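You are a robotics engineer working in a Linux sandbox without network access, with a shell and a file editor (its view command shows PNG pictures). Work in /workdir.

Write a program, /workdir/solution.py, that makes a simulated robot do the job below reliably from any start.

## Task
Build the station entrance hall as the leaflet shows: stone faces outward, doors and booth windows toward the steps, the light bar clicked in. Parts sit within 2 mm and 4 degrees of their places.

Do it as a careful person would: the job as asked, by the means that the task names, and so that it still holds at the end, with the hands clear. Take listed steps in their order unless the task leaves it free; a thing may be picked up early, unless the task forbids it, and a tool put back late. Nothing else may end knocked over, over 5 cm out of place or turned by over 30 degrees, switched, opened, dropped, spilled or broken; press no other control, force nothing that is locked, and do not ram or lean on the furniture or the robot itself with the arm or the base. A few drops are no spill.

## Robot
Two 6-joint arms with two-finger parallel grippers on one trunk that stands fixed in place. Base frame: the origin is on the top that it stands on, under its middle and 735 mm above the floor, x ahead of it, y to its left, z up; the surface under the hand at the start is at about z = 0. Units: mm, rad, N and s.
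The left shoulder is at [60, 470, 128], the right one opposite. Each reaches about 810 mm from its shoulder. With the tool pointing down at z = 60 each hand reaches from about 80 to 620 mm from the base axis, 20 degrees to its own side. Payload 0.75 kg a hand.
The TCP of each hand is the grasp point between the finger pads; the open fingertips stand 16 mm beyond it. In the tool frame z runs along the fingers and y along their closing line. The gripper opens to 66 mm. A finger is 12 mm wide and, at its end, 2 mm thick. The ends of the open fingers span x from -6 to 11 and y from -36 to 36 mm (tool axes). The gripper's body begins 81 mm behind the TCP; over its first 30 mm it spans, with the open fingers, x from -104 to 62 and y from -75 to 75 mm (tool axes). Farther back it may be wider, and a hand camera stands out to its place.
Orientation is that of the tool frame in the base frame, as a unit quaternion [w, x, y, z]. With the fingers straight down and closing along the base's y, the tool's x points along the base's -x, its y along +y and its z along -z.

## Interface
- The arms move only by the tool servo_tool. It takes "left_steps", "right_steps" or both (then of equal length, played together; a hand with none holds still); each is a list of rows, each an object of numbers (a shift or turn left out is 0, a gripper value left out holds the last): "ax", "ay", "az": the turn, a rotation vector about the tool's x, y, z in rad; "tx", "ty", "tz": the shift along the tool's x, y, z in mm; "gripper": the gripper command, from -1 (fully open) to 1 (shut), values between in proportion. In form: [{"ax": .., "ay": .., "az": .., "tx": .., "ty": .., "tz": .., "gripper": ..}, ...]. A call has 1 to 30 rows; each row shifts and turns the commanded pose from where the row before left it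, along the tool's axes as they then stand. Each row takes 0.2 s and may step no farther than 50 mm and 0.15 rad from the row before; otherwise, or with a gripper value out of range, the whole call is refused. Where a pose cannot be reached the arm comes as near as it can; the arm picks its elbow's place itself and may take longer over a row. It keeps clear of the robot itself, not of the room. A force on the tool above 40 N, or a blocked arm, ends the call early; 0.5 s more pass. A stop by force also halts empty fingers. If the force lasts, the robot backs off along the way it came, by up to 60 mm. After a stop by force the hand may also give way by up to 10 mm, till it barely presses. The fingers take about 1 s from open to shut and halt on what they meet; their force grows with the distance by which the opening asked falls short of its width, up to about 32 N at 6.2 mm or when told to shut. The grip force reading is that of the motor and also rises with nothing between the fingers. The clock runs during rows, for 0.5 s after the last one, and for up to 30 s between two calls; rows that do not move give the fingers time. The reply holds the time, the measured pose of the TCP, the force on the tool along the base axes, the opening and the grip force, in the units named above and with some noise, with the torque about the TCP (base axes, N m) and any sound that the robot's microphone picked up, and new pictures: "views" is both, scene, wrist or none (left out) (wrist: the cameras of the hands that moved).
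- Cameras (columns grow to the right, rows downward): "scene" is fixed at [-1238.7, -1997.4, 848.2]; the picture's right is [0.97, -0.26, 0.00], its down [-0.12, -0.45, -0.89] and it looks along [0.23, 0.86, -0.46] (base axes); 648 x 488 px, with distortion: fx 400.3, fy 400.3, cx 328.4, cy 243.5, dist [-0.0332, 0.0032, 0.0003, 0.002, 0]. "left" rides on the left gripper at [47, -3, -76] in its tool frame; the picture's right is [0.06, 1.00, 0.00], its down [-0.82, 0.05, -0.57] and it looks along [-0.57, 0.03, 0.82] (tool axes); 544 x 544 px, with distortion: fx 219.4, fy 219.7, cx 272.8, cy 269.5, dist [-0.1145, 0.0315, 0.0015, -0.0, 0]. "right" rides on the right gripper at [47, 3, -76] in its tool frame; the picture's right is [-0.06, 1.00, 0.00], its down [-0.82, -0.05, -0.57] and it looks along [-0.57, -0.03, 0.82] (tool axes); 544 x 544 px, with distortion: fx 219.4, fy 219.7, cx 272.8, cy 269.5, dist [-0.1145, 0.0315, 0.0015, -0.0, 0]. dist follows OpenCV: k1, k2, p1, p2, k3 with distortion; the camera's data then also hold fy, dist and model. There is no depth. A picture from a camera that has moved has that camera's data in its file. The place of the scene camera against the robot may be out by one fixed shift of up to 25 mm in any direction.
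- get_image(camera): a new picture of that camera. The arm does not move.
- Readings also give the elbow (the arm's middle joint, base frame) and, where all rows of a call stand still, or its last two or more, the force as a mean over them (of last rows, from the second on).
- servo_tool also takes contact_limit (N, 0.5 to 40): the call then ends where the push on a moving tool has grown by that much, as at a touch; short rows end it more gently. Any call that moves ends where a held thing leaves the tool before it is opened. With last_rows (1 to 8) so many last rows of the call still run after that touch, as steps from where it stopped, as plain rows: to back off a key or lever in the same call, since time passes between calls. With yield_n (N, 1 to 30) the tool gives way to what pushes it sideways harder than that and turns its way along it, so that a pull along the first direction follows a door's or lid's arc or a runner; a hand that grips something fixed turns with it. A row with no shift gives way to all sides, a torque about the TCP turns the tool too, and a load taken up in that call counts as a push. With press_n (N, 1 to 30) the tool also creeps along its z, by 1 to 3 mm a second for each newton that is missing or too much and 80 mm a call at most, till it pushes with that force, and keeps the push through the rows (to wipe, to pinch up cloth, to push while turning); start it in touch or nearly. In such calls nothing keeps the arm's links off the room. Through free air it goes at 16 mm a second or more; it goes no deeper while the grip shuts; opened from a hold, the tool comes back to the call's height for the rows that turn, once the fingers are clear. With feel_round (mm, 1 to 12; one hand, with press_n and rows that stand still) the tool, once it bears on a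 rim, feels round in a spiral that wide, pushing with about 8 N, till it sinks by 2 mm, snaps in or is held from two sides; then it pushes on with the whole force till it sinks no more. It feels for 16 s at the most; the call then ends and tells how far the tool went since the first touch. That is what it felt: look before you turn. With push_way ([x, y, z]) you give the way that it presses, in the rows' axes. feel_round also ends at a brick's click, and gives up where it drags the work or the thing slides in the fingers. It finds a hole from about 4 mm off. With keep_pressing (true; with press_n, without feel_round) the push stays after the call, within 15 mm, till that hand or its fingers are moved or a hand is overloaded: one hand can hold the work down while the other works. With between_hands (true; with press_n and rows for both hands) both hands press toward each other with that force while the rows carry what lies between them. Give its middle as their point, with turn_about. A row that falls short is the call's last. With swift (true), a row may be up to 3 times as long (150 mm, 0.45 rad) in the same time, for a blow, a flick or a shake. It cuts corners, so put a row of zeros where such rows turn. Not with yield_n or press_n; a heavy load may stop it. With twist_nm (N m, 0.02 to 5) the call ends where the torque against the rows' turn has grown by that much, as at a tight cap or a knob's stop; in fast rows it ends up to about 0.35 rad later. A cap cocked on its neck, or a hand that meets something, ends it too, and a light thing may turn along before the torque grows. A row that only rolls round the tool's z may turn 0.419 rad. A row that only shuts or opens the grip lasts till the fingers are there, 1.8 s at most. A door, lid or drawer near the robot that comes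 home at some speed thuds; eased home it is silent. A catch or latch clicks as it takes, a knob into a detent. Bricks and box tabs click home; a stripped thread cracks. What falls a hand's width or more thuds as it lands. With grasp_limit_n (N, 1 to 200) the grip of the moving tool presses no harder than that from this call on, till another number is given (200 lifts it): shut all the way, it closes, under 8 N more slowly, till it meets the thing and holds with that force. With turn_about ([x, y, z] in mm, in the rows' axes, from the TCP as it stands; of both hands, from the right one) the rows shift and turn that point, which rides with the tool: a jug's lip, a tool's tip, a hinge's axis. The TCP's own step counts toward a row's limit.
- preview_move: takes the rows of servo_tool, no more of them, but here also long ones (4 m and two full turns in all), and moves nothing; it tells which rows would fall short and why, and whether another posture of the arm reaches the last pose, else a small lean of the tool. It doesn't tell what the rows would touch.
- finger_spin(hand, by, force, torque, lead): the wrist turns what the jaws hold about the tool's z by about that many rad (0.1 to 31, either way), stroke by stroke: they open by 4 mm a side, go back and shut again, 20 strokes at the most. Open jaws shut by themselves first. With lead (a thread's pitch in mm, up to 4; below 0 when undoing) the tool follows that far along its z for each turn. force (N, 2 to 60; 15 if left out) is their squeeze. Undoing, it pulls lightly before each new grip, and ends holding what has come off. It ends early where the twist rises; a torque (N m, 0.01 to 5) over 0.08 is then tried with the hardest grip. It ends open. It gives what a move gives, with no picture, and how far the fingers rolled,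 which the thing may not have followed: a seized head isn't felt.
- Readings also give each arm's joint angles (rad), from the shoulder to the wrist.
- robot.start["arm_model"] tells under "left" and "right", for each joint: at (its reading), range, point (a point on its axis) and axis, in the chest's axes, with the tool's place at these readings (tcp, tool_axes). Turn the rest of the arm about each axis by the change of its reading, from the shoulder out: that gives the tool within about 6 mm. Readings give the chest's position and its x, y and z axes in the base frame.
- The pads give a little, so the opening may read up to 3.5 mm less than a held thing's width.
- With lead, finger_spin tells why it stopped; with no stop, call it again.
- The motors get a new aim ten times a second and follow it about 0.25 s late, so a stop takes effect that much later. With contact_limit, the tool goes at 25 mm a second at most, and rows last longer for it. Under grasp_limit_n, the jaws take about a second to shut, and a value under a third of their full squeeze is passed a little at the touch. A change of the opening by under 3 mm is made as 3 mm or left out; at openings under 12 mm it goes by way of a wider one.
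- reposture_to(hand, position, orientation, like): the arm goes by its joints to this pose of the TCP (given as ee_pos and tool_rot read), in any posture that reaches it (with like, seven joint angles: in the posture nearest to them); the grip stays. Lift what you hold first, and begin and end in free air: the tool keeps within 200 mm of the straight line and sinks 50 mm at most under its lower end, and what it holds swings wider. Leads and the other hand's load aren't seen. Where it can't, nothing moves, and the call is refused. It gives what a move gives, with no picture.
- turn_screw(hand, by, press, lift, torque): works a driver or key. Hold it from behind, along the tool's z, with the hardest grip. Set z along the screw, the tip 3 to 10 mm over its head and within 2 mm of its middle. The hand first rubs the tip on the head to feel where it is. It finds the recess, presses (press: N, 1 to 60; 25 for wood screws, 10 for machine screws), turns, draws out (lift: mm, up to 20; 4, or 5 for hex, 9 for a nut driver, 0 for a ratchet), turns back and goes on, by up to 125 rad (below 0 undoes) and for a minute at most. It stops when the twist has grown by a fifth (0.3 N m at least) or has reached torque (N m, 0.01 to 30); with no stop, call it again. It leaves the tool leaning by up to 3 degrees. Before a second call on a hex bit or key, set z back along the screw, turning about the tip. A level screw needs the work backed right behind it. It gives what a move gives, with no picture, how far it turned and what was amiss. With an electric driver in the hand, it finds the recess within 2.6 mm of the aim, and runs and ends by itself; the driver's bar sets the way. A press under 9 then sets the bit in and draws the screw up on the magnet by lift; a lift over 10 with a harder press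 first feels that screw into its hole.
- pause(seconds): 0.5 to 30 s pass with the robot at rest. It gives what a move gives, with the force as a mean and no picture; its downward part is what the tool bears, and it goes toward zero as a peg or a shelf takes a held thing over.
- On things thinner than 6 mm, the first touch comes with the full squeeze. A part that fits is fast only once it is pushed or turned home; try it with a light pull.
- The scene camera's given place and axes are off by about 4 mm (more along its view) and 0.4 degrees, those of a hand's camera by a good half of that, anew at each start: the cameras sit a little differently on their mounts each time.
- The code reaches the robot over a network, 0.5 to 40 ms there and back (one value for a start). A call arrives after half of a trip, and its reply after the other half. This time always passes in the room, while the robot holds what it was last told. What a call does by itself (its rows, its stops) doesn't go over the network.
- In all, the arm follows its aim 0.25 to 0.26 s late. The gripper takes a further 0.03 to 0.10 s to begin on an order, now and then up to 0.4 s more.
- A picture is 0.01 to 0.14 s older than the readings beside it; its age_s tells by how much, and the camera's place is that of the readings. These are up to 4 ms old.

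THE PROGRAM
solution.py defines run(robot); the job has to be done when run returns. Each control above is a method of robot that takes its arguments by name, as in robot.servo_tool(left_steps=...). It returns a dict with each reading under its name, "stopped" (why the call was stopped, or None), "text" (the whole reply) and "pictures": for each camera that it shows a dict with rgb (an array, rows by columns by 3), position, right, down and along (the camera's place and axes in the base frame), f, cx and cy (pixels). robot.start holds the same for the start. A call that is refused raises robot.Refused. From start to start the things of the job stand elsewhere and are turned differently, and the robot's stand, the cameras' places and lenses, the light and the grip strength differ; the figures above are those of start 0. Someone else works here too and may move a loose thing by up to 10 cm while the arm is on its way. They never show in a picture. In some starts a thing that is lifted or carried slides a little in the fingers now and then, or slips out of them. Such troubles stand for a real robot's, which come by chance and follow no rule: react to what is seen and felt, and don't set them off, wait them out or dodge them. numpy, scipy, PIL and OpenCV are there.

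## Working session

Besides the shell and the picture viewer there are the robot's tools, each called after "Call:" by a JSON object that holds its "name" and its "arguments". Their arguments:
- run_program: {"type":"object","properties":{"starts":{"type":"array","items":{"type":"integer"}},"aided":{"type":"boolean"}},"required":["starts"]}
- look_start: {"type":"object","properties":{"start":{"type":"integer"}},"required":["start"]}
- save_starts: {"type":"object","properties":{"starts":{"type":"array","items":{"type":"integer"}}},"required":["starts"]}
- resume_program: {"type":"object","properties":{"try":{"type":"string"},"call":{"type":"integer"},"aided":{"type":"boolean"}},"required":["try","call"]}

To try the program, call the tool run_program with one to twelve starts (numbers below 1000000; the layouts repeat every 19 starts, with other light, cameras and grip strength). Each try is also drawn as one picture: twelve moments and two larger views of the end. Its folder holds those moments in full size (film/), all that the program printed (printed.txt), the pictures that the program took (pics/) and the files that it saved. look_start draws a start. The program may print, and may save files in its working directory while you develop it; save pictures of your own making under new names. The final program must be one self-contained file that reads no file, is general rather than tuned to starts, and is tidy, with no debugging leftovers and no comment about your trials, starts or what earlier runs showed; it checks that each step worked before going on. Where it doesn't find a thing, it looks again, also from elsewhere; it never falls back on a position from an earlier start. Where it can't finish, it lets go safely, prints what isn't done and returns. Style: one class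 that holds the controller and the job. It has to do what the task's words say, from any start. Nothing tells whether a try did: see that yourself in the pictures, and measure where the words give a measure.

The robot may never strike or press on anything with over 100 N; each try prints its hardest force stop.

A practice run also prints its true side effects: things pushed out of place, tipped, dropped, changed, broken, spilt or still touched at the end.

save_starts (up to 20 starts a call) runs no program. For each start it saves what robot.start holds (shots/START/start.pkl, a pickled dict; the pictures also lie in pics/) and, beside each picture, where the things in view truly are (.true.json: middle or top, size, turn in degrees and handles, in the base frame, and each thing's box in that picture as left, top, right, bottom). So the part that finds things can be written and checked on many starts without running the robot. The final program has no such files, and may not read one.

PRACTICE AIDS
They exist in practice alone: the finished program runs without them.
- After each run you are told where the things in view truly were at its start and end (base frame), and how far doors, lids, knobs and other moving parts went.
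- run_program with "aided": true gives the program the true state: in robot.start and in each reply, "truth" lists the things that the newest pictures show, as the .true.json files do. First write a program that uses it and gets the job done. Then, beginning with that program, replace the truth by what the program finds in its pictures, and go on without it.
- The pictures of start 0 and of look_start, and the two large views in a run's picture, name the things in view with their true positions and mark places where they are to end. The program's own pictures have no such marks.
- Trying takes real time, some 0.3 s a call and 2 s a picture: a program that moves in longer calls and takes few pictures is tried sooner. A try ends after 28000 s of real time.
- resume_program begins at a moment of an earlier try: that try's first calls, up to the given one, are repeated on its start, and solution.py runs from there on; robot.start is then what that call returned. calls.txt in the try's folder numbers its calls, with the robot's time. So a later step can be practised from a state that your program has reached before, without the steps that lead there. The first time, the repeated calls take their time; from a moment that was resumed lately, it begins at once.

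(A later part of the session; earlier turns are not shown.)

Call:
{"name": "run_program", "arguments": {"starts": [57,58,59,60,63,65,66,67,69,71]}}

```text
start 57: the program ran to its end; ended at 1306 s after 966 calls; force stops 0; side effects: none; picture: runs/035_start57/film.png
truly, at the start (base frame, mm): window wall middle [405.0, 35.0, 59.0], turned -90.0 degrees; door wall middle [350.0, 35.0, 59.0], turned -90.0 degrees; short side wall middle [295.0, 85.0, 59.0], turned -90.0 degrees; double bench middle [133.0, 17.0, 9.0], turned 179.0 degrees; short side wall middle [295.0, -15.0, 59.0], turned -90.0 degrees; double bench middle [218.0, -311.0, 18.0], turned 143.0 degrees; ticket booth middle [229.0, -152.0, 27.0], turned 142.0 degrees; column middle [235.0, 135.0, 62.0], turned -90.0 degrees; column middle [235.0, 95.0, 62.0], turned -90.0 degrees; column middle [235.0, 55.0, 62.0], turned -90.0 degrees; column middle [235.0, 15.0, 62.0], turned -90.0 degrees; column middle [235.0, -25.0, 62.0], turned -90.0 degrees; column middle [235.0, -65.0, 62.0], turned -90.0 degrees; ceiling frame middle [275.0, -435.0, 20.0], turned -90.0 degrees; gabled roof middle [430.0, -450.0, 31.0], turned -90.0 degrees; clock turret middle [469.0, -153.0, 31.0], turned 145.0 degrees
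truly, at the end (base frame, mm): window wall middle [403.0, -199.0, 66.0], turned 90.0 degrees; door wall middle [338.0, -199.0, 66.0], turned -90.0 degrees; short side wall middle [371.0, -279.0, 66.0], turned 0.0 degrees; short side wall middle [370.0, -119.0, 66.0], turned -180.0 degrees; column middle [304.0, -119.0, 69.0], turned 90.0 degrees; column middle [304.0, -151.0, 69.0], turned 90.0 degrees; column middle [304.0, -183.0, 69.0], turned -90.0 degrees; column middle [304.0, -215.0, 69.0], turned -90.0 degrees; column middle [304.0, -248.0, 69.0], turned -90.0 degrees; column middle [304.0, -280.0, 69.0], turned 179.0 degrees; ceiling frame middle [353.0, -200.0, 127.0], turned -90.0 degrees; gabled roof middle [352.0, -200.0, 155.0], turned -90.0 degrees; clock turret middle [352.0, -200.0, 193.0], turned 180.0 degrees; dome middle [352.0, -200.0, 223.0], turned 113.0 degrees; stepped podium middle [343.0, -200.0, 15.0], turned -90.0 degrees; green project board middle [450.0, -200.0, 8.0], turned -90.0 degrees

start 58: the program ran to its end; ended at 1453 s after 1036 calls; force stops 0; side effects: none; picture: runs/035_start58/film.png
truly, at the start (base frame, mm): window wall middle [405.0, 35.0, 59.0], turned -90.0 degrees; door wall middle [350.0, 35.0, 59.0], turned -90.0 degrees; short side wall middle [295.0, 85.0, 59.0], turned -90.0 degrees; short side wall middle [295.0, -15.0, 59.0], turned -90.0 degrees; double bench middle [221.0, -244.0, 18.0], turned -32.0 degrees; ticket booth middle [132.0, -203.0, 18.0], turned 57.0 degrees; column middle [235.0, 135.0, 62.0], turned -90.0 degrees; column middle [235.0, 95.0, 62.0], turned -90.0 degrees; column middle [235.0, 55.0, 62.0], turned -90.0 degrees; column middle [235.0, 15.0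, 62.0], turned -90.0 degrees; column middle [235.0, -25.0, 62.0], turned -90.0 degrees; column middle [235.0, -65.0, 62.0], turned -90.0 degrees; ceiling frame middle [283.0, -474.0, 20.0], turned 93.0 degrees; gabled roof middle [474.0, -539.0, 31.0], turned -40.0 degrees; clock turret middle [312.0, -70.0, 31.0], turned -68.0 degrees; dome middle [470.0, -408.0, 24.0], turned -102.0 degrees
truly, at the end (base frame, mm): window wall middle [402.0, -200.0, 66.0], turned 90.0 degrees; door wall middle [337.0, -200.0, 66.0], turned -90.0 degrees; short side wall middle [369.0, -280.0, 66.0], turned 0.0 degrees; short side wall middle [370.0, -120.0, 66.0], turned 180.0 degrees; column middle [304.0, -120.0, 69.0], turned 90.0 degrees; column middle [304.0, -152.0, 69.0], turned 90.0 degrees; column middle [304.0, -184.0, 69.0], turned -90.0 degrees; column middle [303.0, -216.0, 69.0], turned 90.0 degrees; column middle [303.0, -248.0, 69.0], turned 90.0 degrees; column middle [303.0, -280.0, 69.0], turned 180.0 degrees; ceiling frame middle [352.0, -201.0, 127.0], turned -90.0 degrees; gabled roof middle [352.0, -202.0, 155.0], turned -90.0 degrees; clock turret middle [352.0, -202.0, 193.0], turned 0.0 degrees; dome middle [352.0, -202.0, 223.0], turned 150.0 degrees; stepped podium middle [343.0, -200.0, 15.0], turned -90.0 degrees; green project board middle [450.0, -200.0, 8.0], turned -90.0 degrees
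Setback: the bench is no longer where it was.
Setback: no grip was found for the bench.
Setback: the hand does not come to rest at the booth.

start 59: the program ran to its end; ended at 3876 s after 2065 calls; force stops 0; side effects: none; picture: runs/035_start59/film.png
truly, at the start (base frame, mm): window wall middle [405.0, 35.0, 59.0], turned -90.0 degrees; door wall middle [350.0, 35.0, 59.0], turned -90.0 degrees; short side wall middle [295.0, 85.0, 59.0], turned -90.0 degrees; double bench middle [183.0, -33.0, 15.0], turned -16.0 degrees; short side wall middle [295.0, -15.0, 59.0], turned -90.0 degrees; double bench middle [140.0, -228.0, 9.0], turned 59.0 degrees; ticket booth middle [55.0, -101.0, 18.0], turned -177.0 degrees; column middle [235.0, 135.0, 62.0], turned -90.0 degrees; column middle [235.0, 95.0, 62.0], turned -90.0 degrees; column middle [235.0, 55.0, 62.0], turned -90.0 degrees; column middle [235.0, 15.0, 62.0], turned -90.0 degrees; column middle [235.0, -25.0, 62.0], turned -90.0 degrees; column middle [235.0, -65.0, 62.0], turned -90.0 degrees; ceiling frame middle [268.0, -415.0, 20.0], turned 77.0 degrees; gabled roof middle [430.0, -450.0, 31.0], turned -90.0 degrees; clock turret middle [467.0, 52.0, 31.0], turned -75.0 degrees
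truly, at the end (base frame, mm): window wall middle [405.0, 35.0, 59.0], turned -90.0 degrees; door wall middle [350.0, 35.0, 59.0], turned -90.0 degrees; short side wall middle [295.0, 85.0, 59.0], turned -90.0 degrees; double bench middle [183.0, -33.0, 15.0], turned -16.0 degrees; short side wall middle [295.0, -15.0, 59.0], turned -90.0 degrees; double bench middle [370.0, -244.0, 25.0], turned -90.0 degrees; ticket booth middle [55.0, -101.0, 18.0], turned -177.0 degrees; column middle [235.0, 135.0, 62.0], turned -90.0 degrees; column middle [235.0, 95.0, 62.0], turned -90.0 degrees; column middle [235.0, 55.0, 62.0], turned -90.0 degrees; column middle [235.0, 15.0, 62.0], turned -90.0 degrees; column middle [235.0, -25.0, 62.0], turned -90.0 degrees; column middle [235.0, -65.0, 62.0], turned -90.0 degrees; ceiling frame middle [268.0, -415.0, 20.0], turned 77.0 degrees; gabled roof middle [430.0, -450.0, 31.0], turned -90.0 degrees; clock turret middle [467.0, 52.0, 31.0], turned -75.0 degrees
Setback: the bench is not in sight.
Setback: the bench is not in sight.
Setback: the bench is not in sight.
Setback: the bench is not in sight.
Setback: the bench is not in sight.
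Setback: the bench is not in sight.
Setback: the bench is not in sight.
Setback: the bench is not in sight.
Setback: the bench is not in sight.
Setback: the bench is not in sight.
Setback: the bench is not in sight.
Setback: the bench is not in sight.
Setback: the bench is not in sight.
Setback: the bench is not in sight.
Setback: the bench is not in sight.
Setback: the bench is not in sight.
Setback: the bench is not in sight.
Not done: the bench is not in its place.
Not done: the booth is not in its place.
Not done: the window wall is not in its place.
Not done: the side wall is not in its place.
Not done: the side wall is not in its place.
Not done: the door wall is not in its place.
Not done: the column is not in its place.
Not done: the column is not in its place.
Not done: the column is not in its place.
Not done: the column is not in its place.
Not done: the column is not in its place.
Not done: the column is not in its place.
Not done: the ceiling frame is not in its place.
Not done: the light bar is not in its place.
Not done: the roof is not in its place.
Not done: the turret is not in its place.
Not done: the dome is not in its place.

start 60: the program ran to its end; ended at 1289 s after 976 calls; force stops 0; side effects: none; picture: runs/035_start60/film.png
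truly, at the start (base frame, mm): window wall middle [405.0, 35.0, 59.0], turned -90.0 degrees; door wall middle [350.0, 35.0, 59.0], turned -90.0 degrees; short side wall middle [295.0, 85.0, 59.0], turned -90.0 degrees; double bench middle [152.0, -70.0, 9.0], turned 110.0 degrees; short side wall middle [295.0, -15.0, 59.0], turned -90.0 degrees; double bench middle [218.0, -293.0, 18.0], turned -105.0 degrees; ticket booth middle [247.0, -118.0, 27.0], turned 96.0 degrees; column middle [235.0, 135.0, 62.0], turned -90.0 degrees; column middle [235.0, 95.0, 62.0], turned -90.0 degrees; column middle [235.0, 55.0, 62.0], turned -90.0 degrees; column middle [235.0, 15.0, 62.0], turned -90.0 degrees; column middle [235.0, -25.0, 62.0], turned -90.0 degrees; column middle [235.0, -65.0, 62.0], turned -90.0 degrees; ceiling frame middle [274.0, -512.0, 20.0], turned -88.0 degrees; gabled roof middle [431.0, -429.0, 31.0], turned -96.0 degrees; clock turret middle [150.0, -149.0, 13.0], turned -178.0 degrees
truly, at the end (base frame, mm): window wall middle [402.0, -199.0, 66.0], turned 90.0 degrees; door wall middle [338.0, -200.0, 66.0], turned -90.0 degrees; short side wall middle [371.0, -280.0, 66.0], turned 0.0 degrees; short side wall middle [370.0, -120.0, 66.0], turned -180.0 degrees; column middle [304.0, -120.0, 69.0], turned 90.0 degrees; column middle [304.0, -152.0, 69.0], turned 90.0 degrees; column middle [304.0, -184.0, 69.0], turned 90.0 degrees; column middle [304.0, -216.0, 69.0], turned 90.0 degrees; column middle [304.0, -248.0, 69.0], turned 90.0 degrees; column middle [304.0, -280.0, 69.0], turned 180.0 degrees; ceiling frame middle [353.0, -200.0, 127.0], turned -90.0 degrees; gabled roof middle [353.0, -201.0, 155.0], turned -90.0 degrees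; clock turret middle [353.0, -201.0, 193.0], turned 0.0 degrees; dome middle [353.0, -201.0, 223.0], turned 97.0 degrees; stepped podium middle [343.0, -200.0, 15.0], turned -90.0 degrees; green project board middle [450.0, -200.0, 8.0], turned -90.0 degrees

start 63: the program ran to its end; ended at 1364 s after 1017 calls; force stops 0; side effects: none; picture: runs/035_start63/film.png
truly, at the start (base frame, mm): window wall middle [405.0, 35.0, 59.0], turned -90.0 degrees; door wall middle [350.0, 35.0, 59.0], turned -90.0 degrees; short side wall middle [295.0, 85.0, 59.0], turned -90.0 degrees; double bench middle [192.0, -39.0, 18.0], turned -38.0 degrees; short side wall middle [295.0, -15.0, 59.0], turned -90.0 degrees; double bench middle [128.0, -246.0, 9.0], turned 111.0 degrees; ticket booth middle [132.0, -129.0, 18.0], turned -55.0 degrees; column middle [235.0, 135.0, 62.0], turned -90.0 degrees; column middle [235.0, 95.0, 62.0], turned -90.0 degrees; column middle [235.0, 55.0, 62.0], turned -90.0 degrees; column middle [235.0, 15.0, 62.0], turned -90.0 degrees; column middle [235.0, -25.0, 62.0], turned -90.0 degrees; column middle [235.0, -65.0, 62.0], turned -90.0 degrees; ceiling frame middle [275.0, -435.0, 20.0], turned -90.0 degrees; gabled roof middle [414.0, -446.0, 31.0], turned -90.0 degrees; clock turret middle [454.0, 111.0, 31.0], turned 90.0 degrees
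truly, at the end (base frame, mm): window wall middle [403.0, -200.0, 66.0], turned 90.0 degrees; door wall middle [338.0, -200.0, 66.0], turned -90.0 degrees; short side wall middle [371.0, -280.0, 66.0], turned 0.0 degrees; short side wall middle [370.0, -119.0, 66.0], turned -180.0 degrees; column middle [304.0, -120.0, 69.0], turned 90.0 degrees; column middle [304.0, -152.0, 69.0], turned 90.0 degrees; column middle [304.0, -184.0, 69.0], turned -89.0 degrees; column middle [305.0, -216.0, 69.0], turned -90.0 degrees; column middle [305.0, -248.0, 69.0], turned -90.0 degrees; column middle [305.0, -280.0, 69.0], turned 180.0 degrees; ceiling frame middle [353.0, -200.0, 127.0], turned -90.0 degrees; gabled roof middle [353.0, -200.0, 155.0], turned -90.0 degrees; clock turret middle [353.0, -201.0, 193.0], turned 90.0 degrees; dome middle [353.0, -201.0, 223.0], turned 107.0 degrees; stepped podium middle [343.0, -200.0, 15.0], turned -90.0 degrees; green project board middle [450.0, -200.0, 8.0], turned -90.0 degrees
Setback: the hand does not come to rest at the window wall.

start 65: the program ran to its end; ended at 583 s after 362 calls; force stops 0; side effects: none; picture: runs/035_start65/film.png
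truly, at the start (base frame, mm): window wall middle [405.0, 35.0, 59.0], turned -90.0 degrees; door wall middle [350.0, 35.0, 59.0], turned -90.0 degrees; short side wall middle [295.0, 85.0, 59.0], turned -90.0 degrees; double bench middle [164.0, -172.0, 7.0], turned 115.0 degrees; short side wall middle [295.0, -15.0, 59.0], turned -90.0 degrees; ticket booth middle [107.0, -132.0, 18.0], turned 67.0 degrees; column middle [235.0, 135.0, 62.0], turned -90.0 degrees; column middle [235.0, 95.0, 62.0], turned -90.0 degrees; column middle [235.0, 55.0, 62.0], turned -90.0 degrees; column middle [235.0, 15.0, 62.0], turned -90.0 degrees; column middle [235.0, -25.0, 62.0], turned -90.0 degrees; column middle [235.0, -65.0, 62.0], turned -90.0 degrees; ceiling frame middle [275.0, -435.0, 20.0], turned -90.0 degrees; gabled roof middle [430.0, -450.0, 31.0], turned -90.0 degrees; clock turret middle [165.0, 16.0, 13.0], turned 11.0 degrees; dome middle [463.0, -334.0, 24.0], turned -80.0 degrees
truly, at the end (base frame, mm): window wall middle [405.0, 35.0, 59.0], turned -90.0 degrees; door wall middle [350.0, 35.0, 59.0], turned -90.0 degrees; short side wall middle [295.0, 85.0, 59.0], turned -90.0 degrees; double bench middle [160.0, -241.0, 9.0], turned -60.0 degrees; short side wall middle [295.0, -15.0, 59.0], turned -90.0 degrees; double bench middle [370.0, -244.0, 25.0], turned 90.0 degrees; ticket booth middle [107.0, -132.0, 18.0], turned 67.0 degrees; column middle [235.0, 135.0, 62.0], turned -90.0 degrees; column middle [235.0, 95.0, 62.0], turned -90.0 degrees; column middle [235.0, 55.0, 62.0], turned -90.0 degrees; column middle [235.0, 15.0, 62.0], turned -90.0 degrees; column middle [235.0, -25.0, 62.0], turned -90.0 degrees; column middle [235.0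, -65.0, 62.0], turned -90.0 degrees; ceiling frame middle [275.0, -435.0, 20.0], turned -90.0 degrees; gabled roof middle [430.0, -450.0, 31.0], turned -90.0 degrees; clock turret middle [165.0, 16.0, 13.0], turned 11.0 degrees
Not done: the bench is not in its place.
Not done: the booth is not in its place.
Not done: the window wall is not in its place.
Not done: the side wall is not in its place.
Not done: the side wall is not in its place.
Not done: the door wall is not in its place.
Not done: the column is not in its place.
Not done: the column is not in its place.
Not done: the column is not in its place.
Not done: the column is not in its place.
Not done: the column is not in its place.
Not done: the column is not in its place.
Not done: the ceiling frame is not in its place.
Not done: the light bar is not in its place.
Not done: the roof is not in its place.
Not done: the turret is not in its place.
Not done: the dome is not in its place.

start 66: the program ran to its end; ended at 1379 s after 974 calls; force stops 3, the hardest at 53 N; side effects: none; picture: runs/035_start66/film.png
truly, at the start (base frame, mm): window wall middle [405.0, 35.0, 59.0], turned -90.0 degrees; door wall middle [350.0, 35.0, 59.0], turned -90.0 degrees; short side wall middle [295.0, 85.0, 59.0], turned -90.0 degrees; double bench middle [196.0, 52.0, 18.0], turned 21.0 degrees; short side wall middle [295.0, -15.0, 59.0], turned -90.0 degrees; ticket booth middle [159.0, -10.0, 16.0], turned -165.0 degrees; column middle [235.0, 135.0, 62.0], turned -90.0 degrees; column middle [235.0, 95.0, 62.0], turned -90.0 degrees; column middle [235.0, 55.0, 62.0], turned -90.0 degrees; column middle [235.0, 15.0, 62.0], turned -90.0 degrees; column middle [235.0, -25.0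, 62.0], turned -90.0 degrees; column middle [235.0, -65.0, 62.0], turned -90.0 degrees; ceiling frame middle [275.0, -435.0, 20.0], turned -90.0 degrees; gabled roof middle [457.0, -493.0, 31.0], turned 2.0 degrees; clock turret middle [467.0, -29.0, 31.0], turned -60.0 degrees; light bar middle [184.0, -148.0, 12.0], turned 13.0 degrees
truly, at the end (base frame, mm): window wall middle [402.0, -200.0, 66.0], turned 90.0 degrees; door wall middle [338.0, -201.0, 66.0], turned -90.0 degrees; short side wall middle [370.0, -280.0, 66.0], turned 0.0 degrees; short side wall middle [370.0, -121.0, 66.0], turned -180.0 degrees; column middle [304.0, -120.0, 69.0], turned 90.0 degrees; column middle [304.0, -152.0, 69.0], turned 90.0 degrees; column middle [304.0, -184.0, 69.0], turned 90.0 degrees; column middle [304.0, -217.0, 69.0], turned -90.0 degrees; column middle [304.0, -249.0, 69.0], turned 90.0 degrees; column middle [304.0, -281.0, 69.0], turned -180.0 degrees; ceiling frame middle [353.0, -201.0, 127.0], turned -90.0 degrees; gabled roof middle [353.0, -201.0, 155.0], turned 90.0 degrees; clock turret middle [353.0, -201.0, 193.0], turned 0.0 degrees; dome middle [353.0, -201.0, 223.0], turned 165.0 degrees; stepped podium middle [343.0, -200.0, 15.0], turned -90.0 degrees; green project board middle [450.0, -200.0, 8.0], turned -90.0 degrees
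Setback: the bench does not sit well in the fingers.
Setback: the booth has not stayed in its place.

start 67: the program ran to its end; ended at 1339 s after 979 calls; force stops 0; side effects: none; picture: runs/035_start67/film.png
truly, at the start (base frame, mm): window wall middle [405.0, 35.0, 59.0], turned -90.0 degrees; door wall middle [350.0, 35.0, 59.0], turned -90.0 degrees; short side wall middle [295.0, 85.0, 59.0], turned -90.0 degrees; short side wall middle [295.0, -15.0, 59.0], turned -90.0 degrees; ticket booth middle [117.0, 28.0, 18.0], turned -178.0 degrees; column middle [235.0, 135.0, 62.0], turned -90.0 degrees; column middle [235.0, 95.0, 62.0], turned -90.0 degrees; column middle [235.0, 55.0, 62.0], turned -90.0 degrees; column middle [235.0, 15.0, 62.0], turned -90.0 degrees; column middle [235.0, -25.0, 62.0], turned -90.0 degrees; column middle [235.0, -65.0, 62.0], turned -90.0 degrees; ceiling frame middle [275.0, -435.0, 20.0], turned -90.0 degrees; gabled roof middle [430.0, -450.0, 31.0], turned -90.0 degrees; clock turret middle [474.0, -186.0, 31.0], turned -12.0 degrees; dome middle [477.0, -255.0, 24.0], turned 31.0 degrees; light bar middle [128.0, -170.0, 4.0], turned 83.0 degrees
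truly, at the end (base frame, mm): window wall middle [450.0, -200.0, 22.0], turned 90.0 degrees; door wall middle [337.0, -200.0, 66.0], turned -90.0 degrees; short side wall middle [370.0, -280.0, 66.0], turned 0.0 degrees; short side wall middle [370.0, -120.0, 66.0], turned 180.0 degrees; column middle [303.0, -120.0, 69.0], turned 90.0 degrees; column middle [303.0, -152.0, 69.0], turned 90.0 degrees; column middle [303.0, -184.0, 69.0], turned -90.0 degrees; column middle [303.0, -216.0, 69.0], turned 90.0 degrees; column middle [303.0, -248.0, 69.0], turned 90.0 degrees; column middle [303.0, -280.0, 69.0], turned 180.0 degrees; ceiling frame middle [352.0, -199.0, 127.0], turned -90.0 degrees; gabled roof middle [352.0, -200.0, 155.0], turned 90.0 degrees; clock turret middle [352.0, -200.0, 193.0], turned -90.0 degrees; dome middle [352.0, -200.0, 223.0], turned 23.0 degrees; stepped podium middle [343.0, -200.0, 15.0], turned -90.0 degrees; green project board middle [450.0, -200.0, 8.0], turned -90.0 degrees
Setback: the booth has not stayed in its place.

start 69: the program ran to its end; ended at 1389 s after 990 calls; force stops 0; side effects: none; picture: runs/035_start69/film.png
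truly, at the start (base frame, mm): window wall middle [405.0, 35.0, 59.0], turned -90.0 degrees; door wall middle [350.0, 35.0, 59.0], turned -90.0 degrees; short side wall middle [295.0, 85.0, 59.0], turned -90.0 degrees; double bench middle [283.0, 176.0, 18.0], turned 7.0 degrees; short side wall middle [295.0, -15.0, 59.0], turned -90.0 degrees; double bench middle [418.0, -356.0, 18.0], turned -171.0 degrees; ticket booth middle [199.0, -63.0, 27.0], turned -76.0 degrees; column middle [235.0, 135.0, 62.0], turned -90.0 degrees; column middle [235.0, 95.0, 62.0], turned -90.0 degrees; column middle [235.0, 55.0, 62.0], turned -90.0 degrees; column middle [235.0, 15.0, 62.0], turned -90.0 degrees; column middle [235.0, -25.0, 62.0], turned -90.0 degrees; column middle [235.0, -65.0, 62.0], turned -90.0 degrees; ceiling frame middle [275.0, -435.0, 20.0], turned -90.0 degrees; gabled roof middle [477.0, -533.0, 31.0], turned 160.0 degrees; clock turret middle [397.0, 160.0, 31.0], turned 3.0 degrees
truly, at the end (base frame, mm): window wall middle [402.0, -200.0, 66.0], turned 90.0 degrees; door wall middle [337.0, -200.0, 66.0], turned -90.0 degrees; short side wall middle [369.0, -280.0, 66.0], turned 0.0 degrees; short side wall middle [369.0, -120.0, 66.0], turned 180.0 degrees; column middle [303.0, -120.0, 69.0], turned 90.0 degrees; column middle [303.0, -152.0, 69.0], turned 90.0 degrees; column middle [303.0, -185.0, 69.0], turned -90.0 degrees; column middle [303.0, -217.0, 69.0], turned 90.0 degrees; column middle [303.0, -249.0, 69.0], turned -90.0 degrees; column middle [303.0, -281.0, 69.0], turned -180.0 degrees; ceiling frame middle [351.0, -201.0, 127.0], turned -90.0 degrees; gabled roof middle [351.0, -201.0, 155.0], turned -90.0 degrees; clock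 turret middle [351.0, -201.0, 193.0], turned -90.0 degrees; dome middle [350.0, -201.0, 223.0], turned 1.0 degrees; stepped podium middle [342.0, -200.0, 15.0], turned -90.0 degrees; green project board middle [450.0, -200.0, 8.0], turned -90.0 degrees

start 71: the program ran to its end; ended at 1516 s after 1069 calls; force stops 2, the hardest at 46 N; side effects: none; picture: runs/035_start71/film.png
truly, at the start (base frame, mm): window wall middle [405.0, -65.0, 59.0], turned -90.0 degrees; door wall middle [350.0, -65.0, 59.0], turned -90.0 degrees; short side wall middle [295.0, -15.0, 59.0], turned -90.0 degrees; short side wall middle [295.0, -115.0, 59.0], turned -90.0 degrees; double bench middle [385.0, -430.0, 18.0], turned -19.0 degrees; ticket booth middle [162.0, -306.0, 18.0], turned -130.0 degrees; column middle [235.0, 35.0, 62.0], turned -90.0 degrees; column middle [235.0, -5.0, 62.0], turned -90.0 degrees; column middle [235.0, -45.0, 62.0], turned -90.0 degrees; column middle [235.0, -85.0, 62.0], turned -90.0 degrees; column middle [235.0, -125.0, 62.0], turned -90.0 degrees; column middle [235.0, -165.0, 62.0], turned -90.0 degrees; ceiling frame middle [275.0, -535.0, 20.0], turned -90.0 degrees; gabled roof middle [428.0, -578.0, 31.0], turned 94.0 degrees; dome middle [450.0, -404.0, 24.0], turned 128.0 degrees; light bar middle [458.0, -300.0, 13.0], turned -90.0 degrees
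truly, at the end (base frame, mm): window wall middle [402.0, -300.0, 66.0], turned 90.0 degrees; door wall middle [338.0, -300.0, 66.0], turned -90.0 degrees; short side wall middle [370.0, -380.0, 66.0], turned -1.0 degrees; short side wall middle [370.0, -220.0, 66.0], turned 180.0 degrees; column middle [304.0, -219.0, 69.0], turned 0.0 degrees; column middle [304.0, -251.0, 69.0], turned -90.0 degrees; column middle [304.0, -283.0, 69.0], turned 90.0 degrees; column middle [304.0, -315.0, 69.0], turned 90.0 degrees; column middle [304.0, -347.0, 69.0], turned 90.0 degrees; column middle [304.0, -379.0, 69.0], turned 179.0 degrees; ceiling frame middle [352.0, -299.0, 127.0], turned -90.0 degrees; gabled roof middle [352.0, -299.0, 155.0], turned -90.0 degrees; clock turret middle [353.0, -299.0, 193.0], turned 0.0 degrees; dome middle [353.0, -299.0, 223.0], turned -23.0 degrees; stepped podium middle [343.0, -300.0, 15.0], turned -90.0 degrees; green project board middle [450.0, -300.0, 8.0], turned -90.0 degrees
Setback: the light bar does not sit well in the fingers.
```

```bash
cd /workdir && ls src dev tmp && wc -l src/*
```

```text
dev:
__pycache__
build.py
data.py
ex.py
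geo.py
harness.py
kin.py
lab.py
parts.py
shapes.py
sub.py
survey_probe.py

src:
a_geometry.py
b_shapes.py
c_parts.py
c_steps.py
d_vision.py
d_vision2.py
e_control.py
f_plan.py
g_find.py
h_survey.py
i_handle.py
j_job.py

tmp:
F.npy
L1.pkl
a.txt
all.py
b.txt
ba.py
ba2.py
ba_004_start6.pkl
ba_005_start0.pkl
bench.py
bfit.py
bias.py
bl.py
body.pkl
body.py
body2.py
body3.py
cal.py
cal2.py
calls.py
cfit.py
colours.npy
cs.py
cu.py
d.txt
d3.txt
d8.txt
dA.txt
dB.txt
dC.txt
dall.sh
det.py
dist.py
e.py
end.py
faces.py
fing.py
fitall.pkl
fitall.py
gt.py
gv.py
hand.py
ins.py
jt.py
kin0.py
kp.py
lay
lg.py
lg.sh
lib.py
loc6.py
loc_006_start10.pkl
loc_006_start18.pkl
m.png
m1.png
m2.png
mf2.py
mfit.py
mont.py
odd.py
off.py
or1.py
or2.py
ortho.py
ov.py
ovl.py
p1.py
pA.txt
pB.txt
p_bar.pkl
p_bar.png
p_booth.pkl
p_booth.png
p_column.pkl
p_column.png
p_dome.pkl
p_dome.png
p_door.pkl
p_door.png
p_frame.pkl
p_frame.png
p_roof.pkl
p_roof.png
p_side.pkl
p_side.png
p_turret.pkl
p_turret.png
p_window.pkl
p_window.png
pfit.py
pk.sh
pl.py
pl1.txt
pl2.py
pl2.txt
plan.py
ps.txt
r.sh
rel.py
show.py
slide.py
src_a
src_b
src_c10
src_c11
src_c9
st.sh
sum.py
t.py
t1.py
t2.py
t3.py
t4.py
t5.py
tracks_004_start6.pkl
tracks_005_start0.pkl
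truth.pkl
when.py
  153 src/a_geometry.py
  142 src/b_shapes.py
  127 src/c_parts.py
   97 src/c_steps.py
  142 src/d_vision.py
  162 src/d_vision2.py
  207 src/e_control.py
  106 src/f_plan.py
  147 src/g_find.py
  128 src/h_survey.py
  333 src/i_handle.py
  134 src/j_job.py
 1878 total
```

```bash
cd /workdir && for s in 59 65 67; do echo == $s; ls runs/035_start$s; ls runs/035_start$s/pics | wc -l; wc -l runs/035_start$s/calls.txt; done; for s in 57 58 60 63 66 67 69 71; do echo $s $(grep -ci snap runs/035_start$s/calls.txt); done; head -5 runs/035_start65/calls.txt | cut -c1-400
```

```text
== 59
calls.txt
film
film.png
pics
printed.txt
solution.py
1218
2065 runs/035_start59/calls.txt
== 65
calls.txt
film
film.png
pics
printed.txt
solution.py
164
362 runs/035_start65/calls.txt
== 67
calls.txt
film
film.png
pics
printed.txt
solution.py
528
979 runs/035_start67/calls.txt
57 0
58 0
60 0
63 0
66 0
67 0
69 0
71 0
1 0.1 s preview_move
2 5.9 s servo_tool
3 6.0 s preview_move
4 7.3 s servo_tool
5 7.3 s get_image
```

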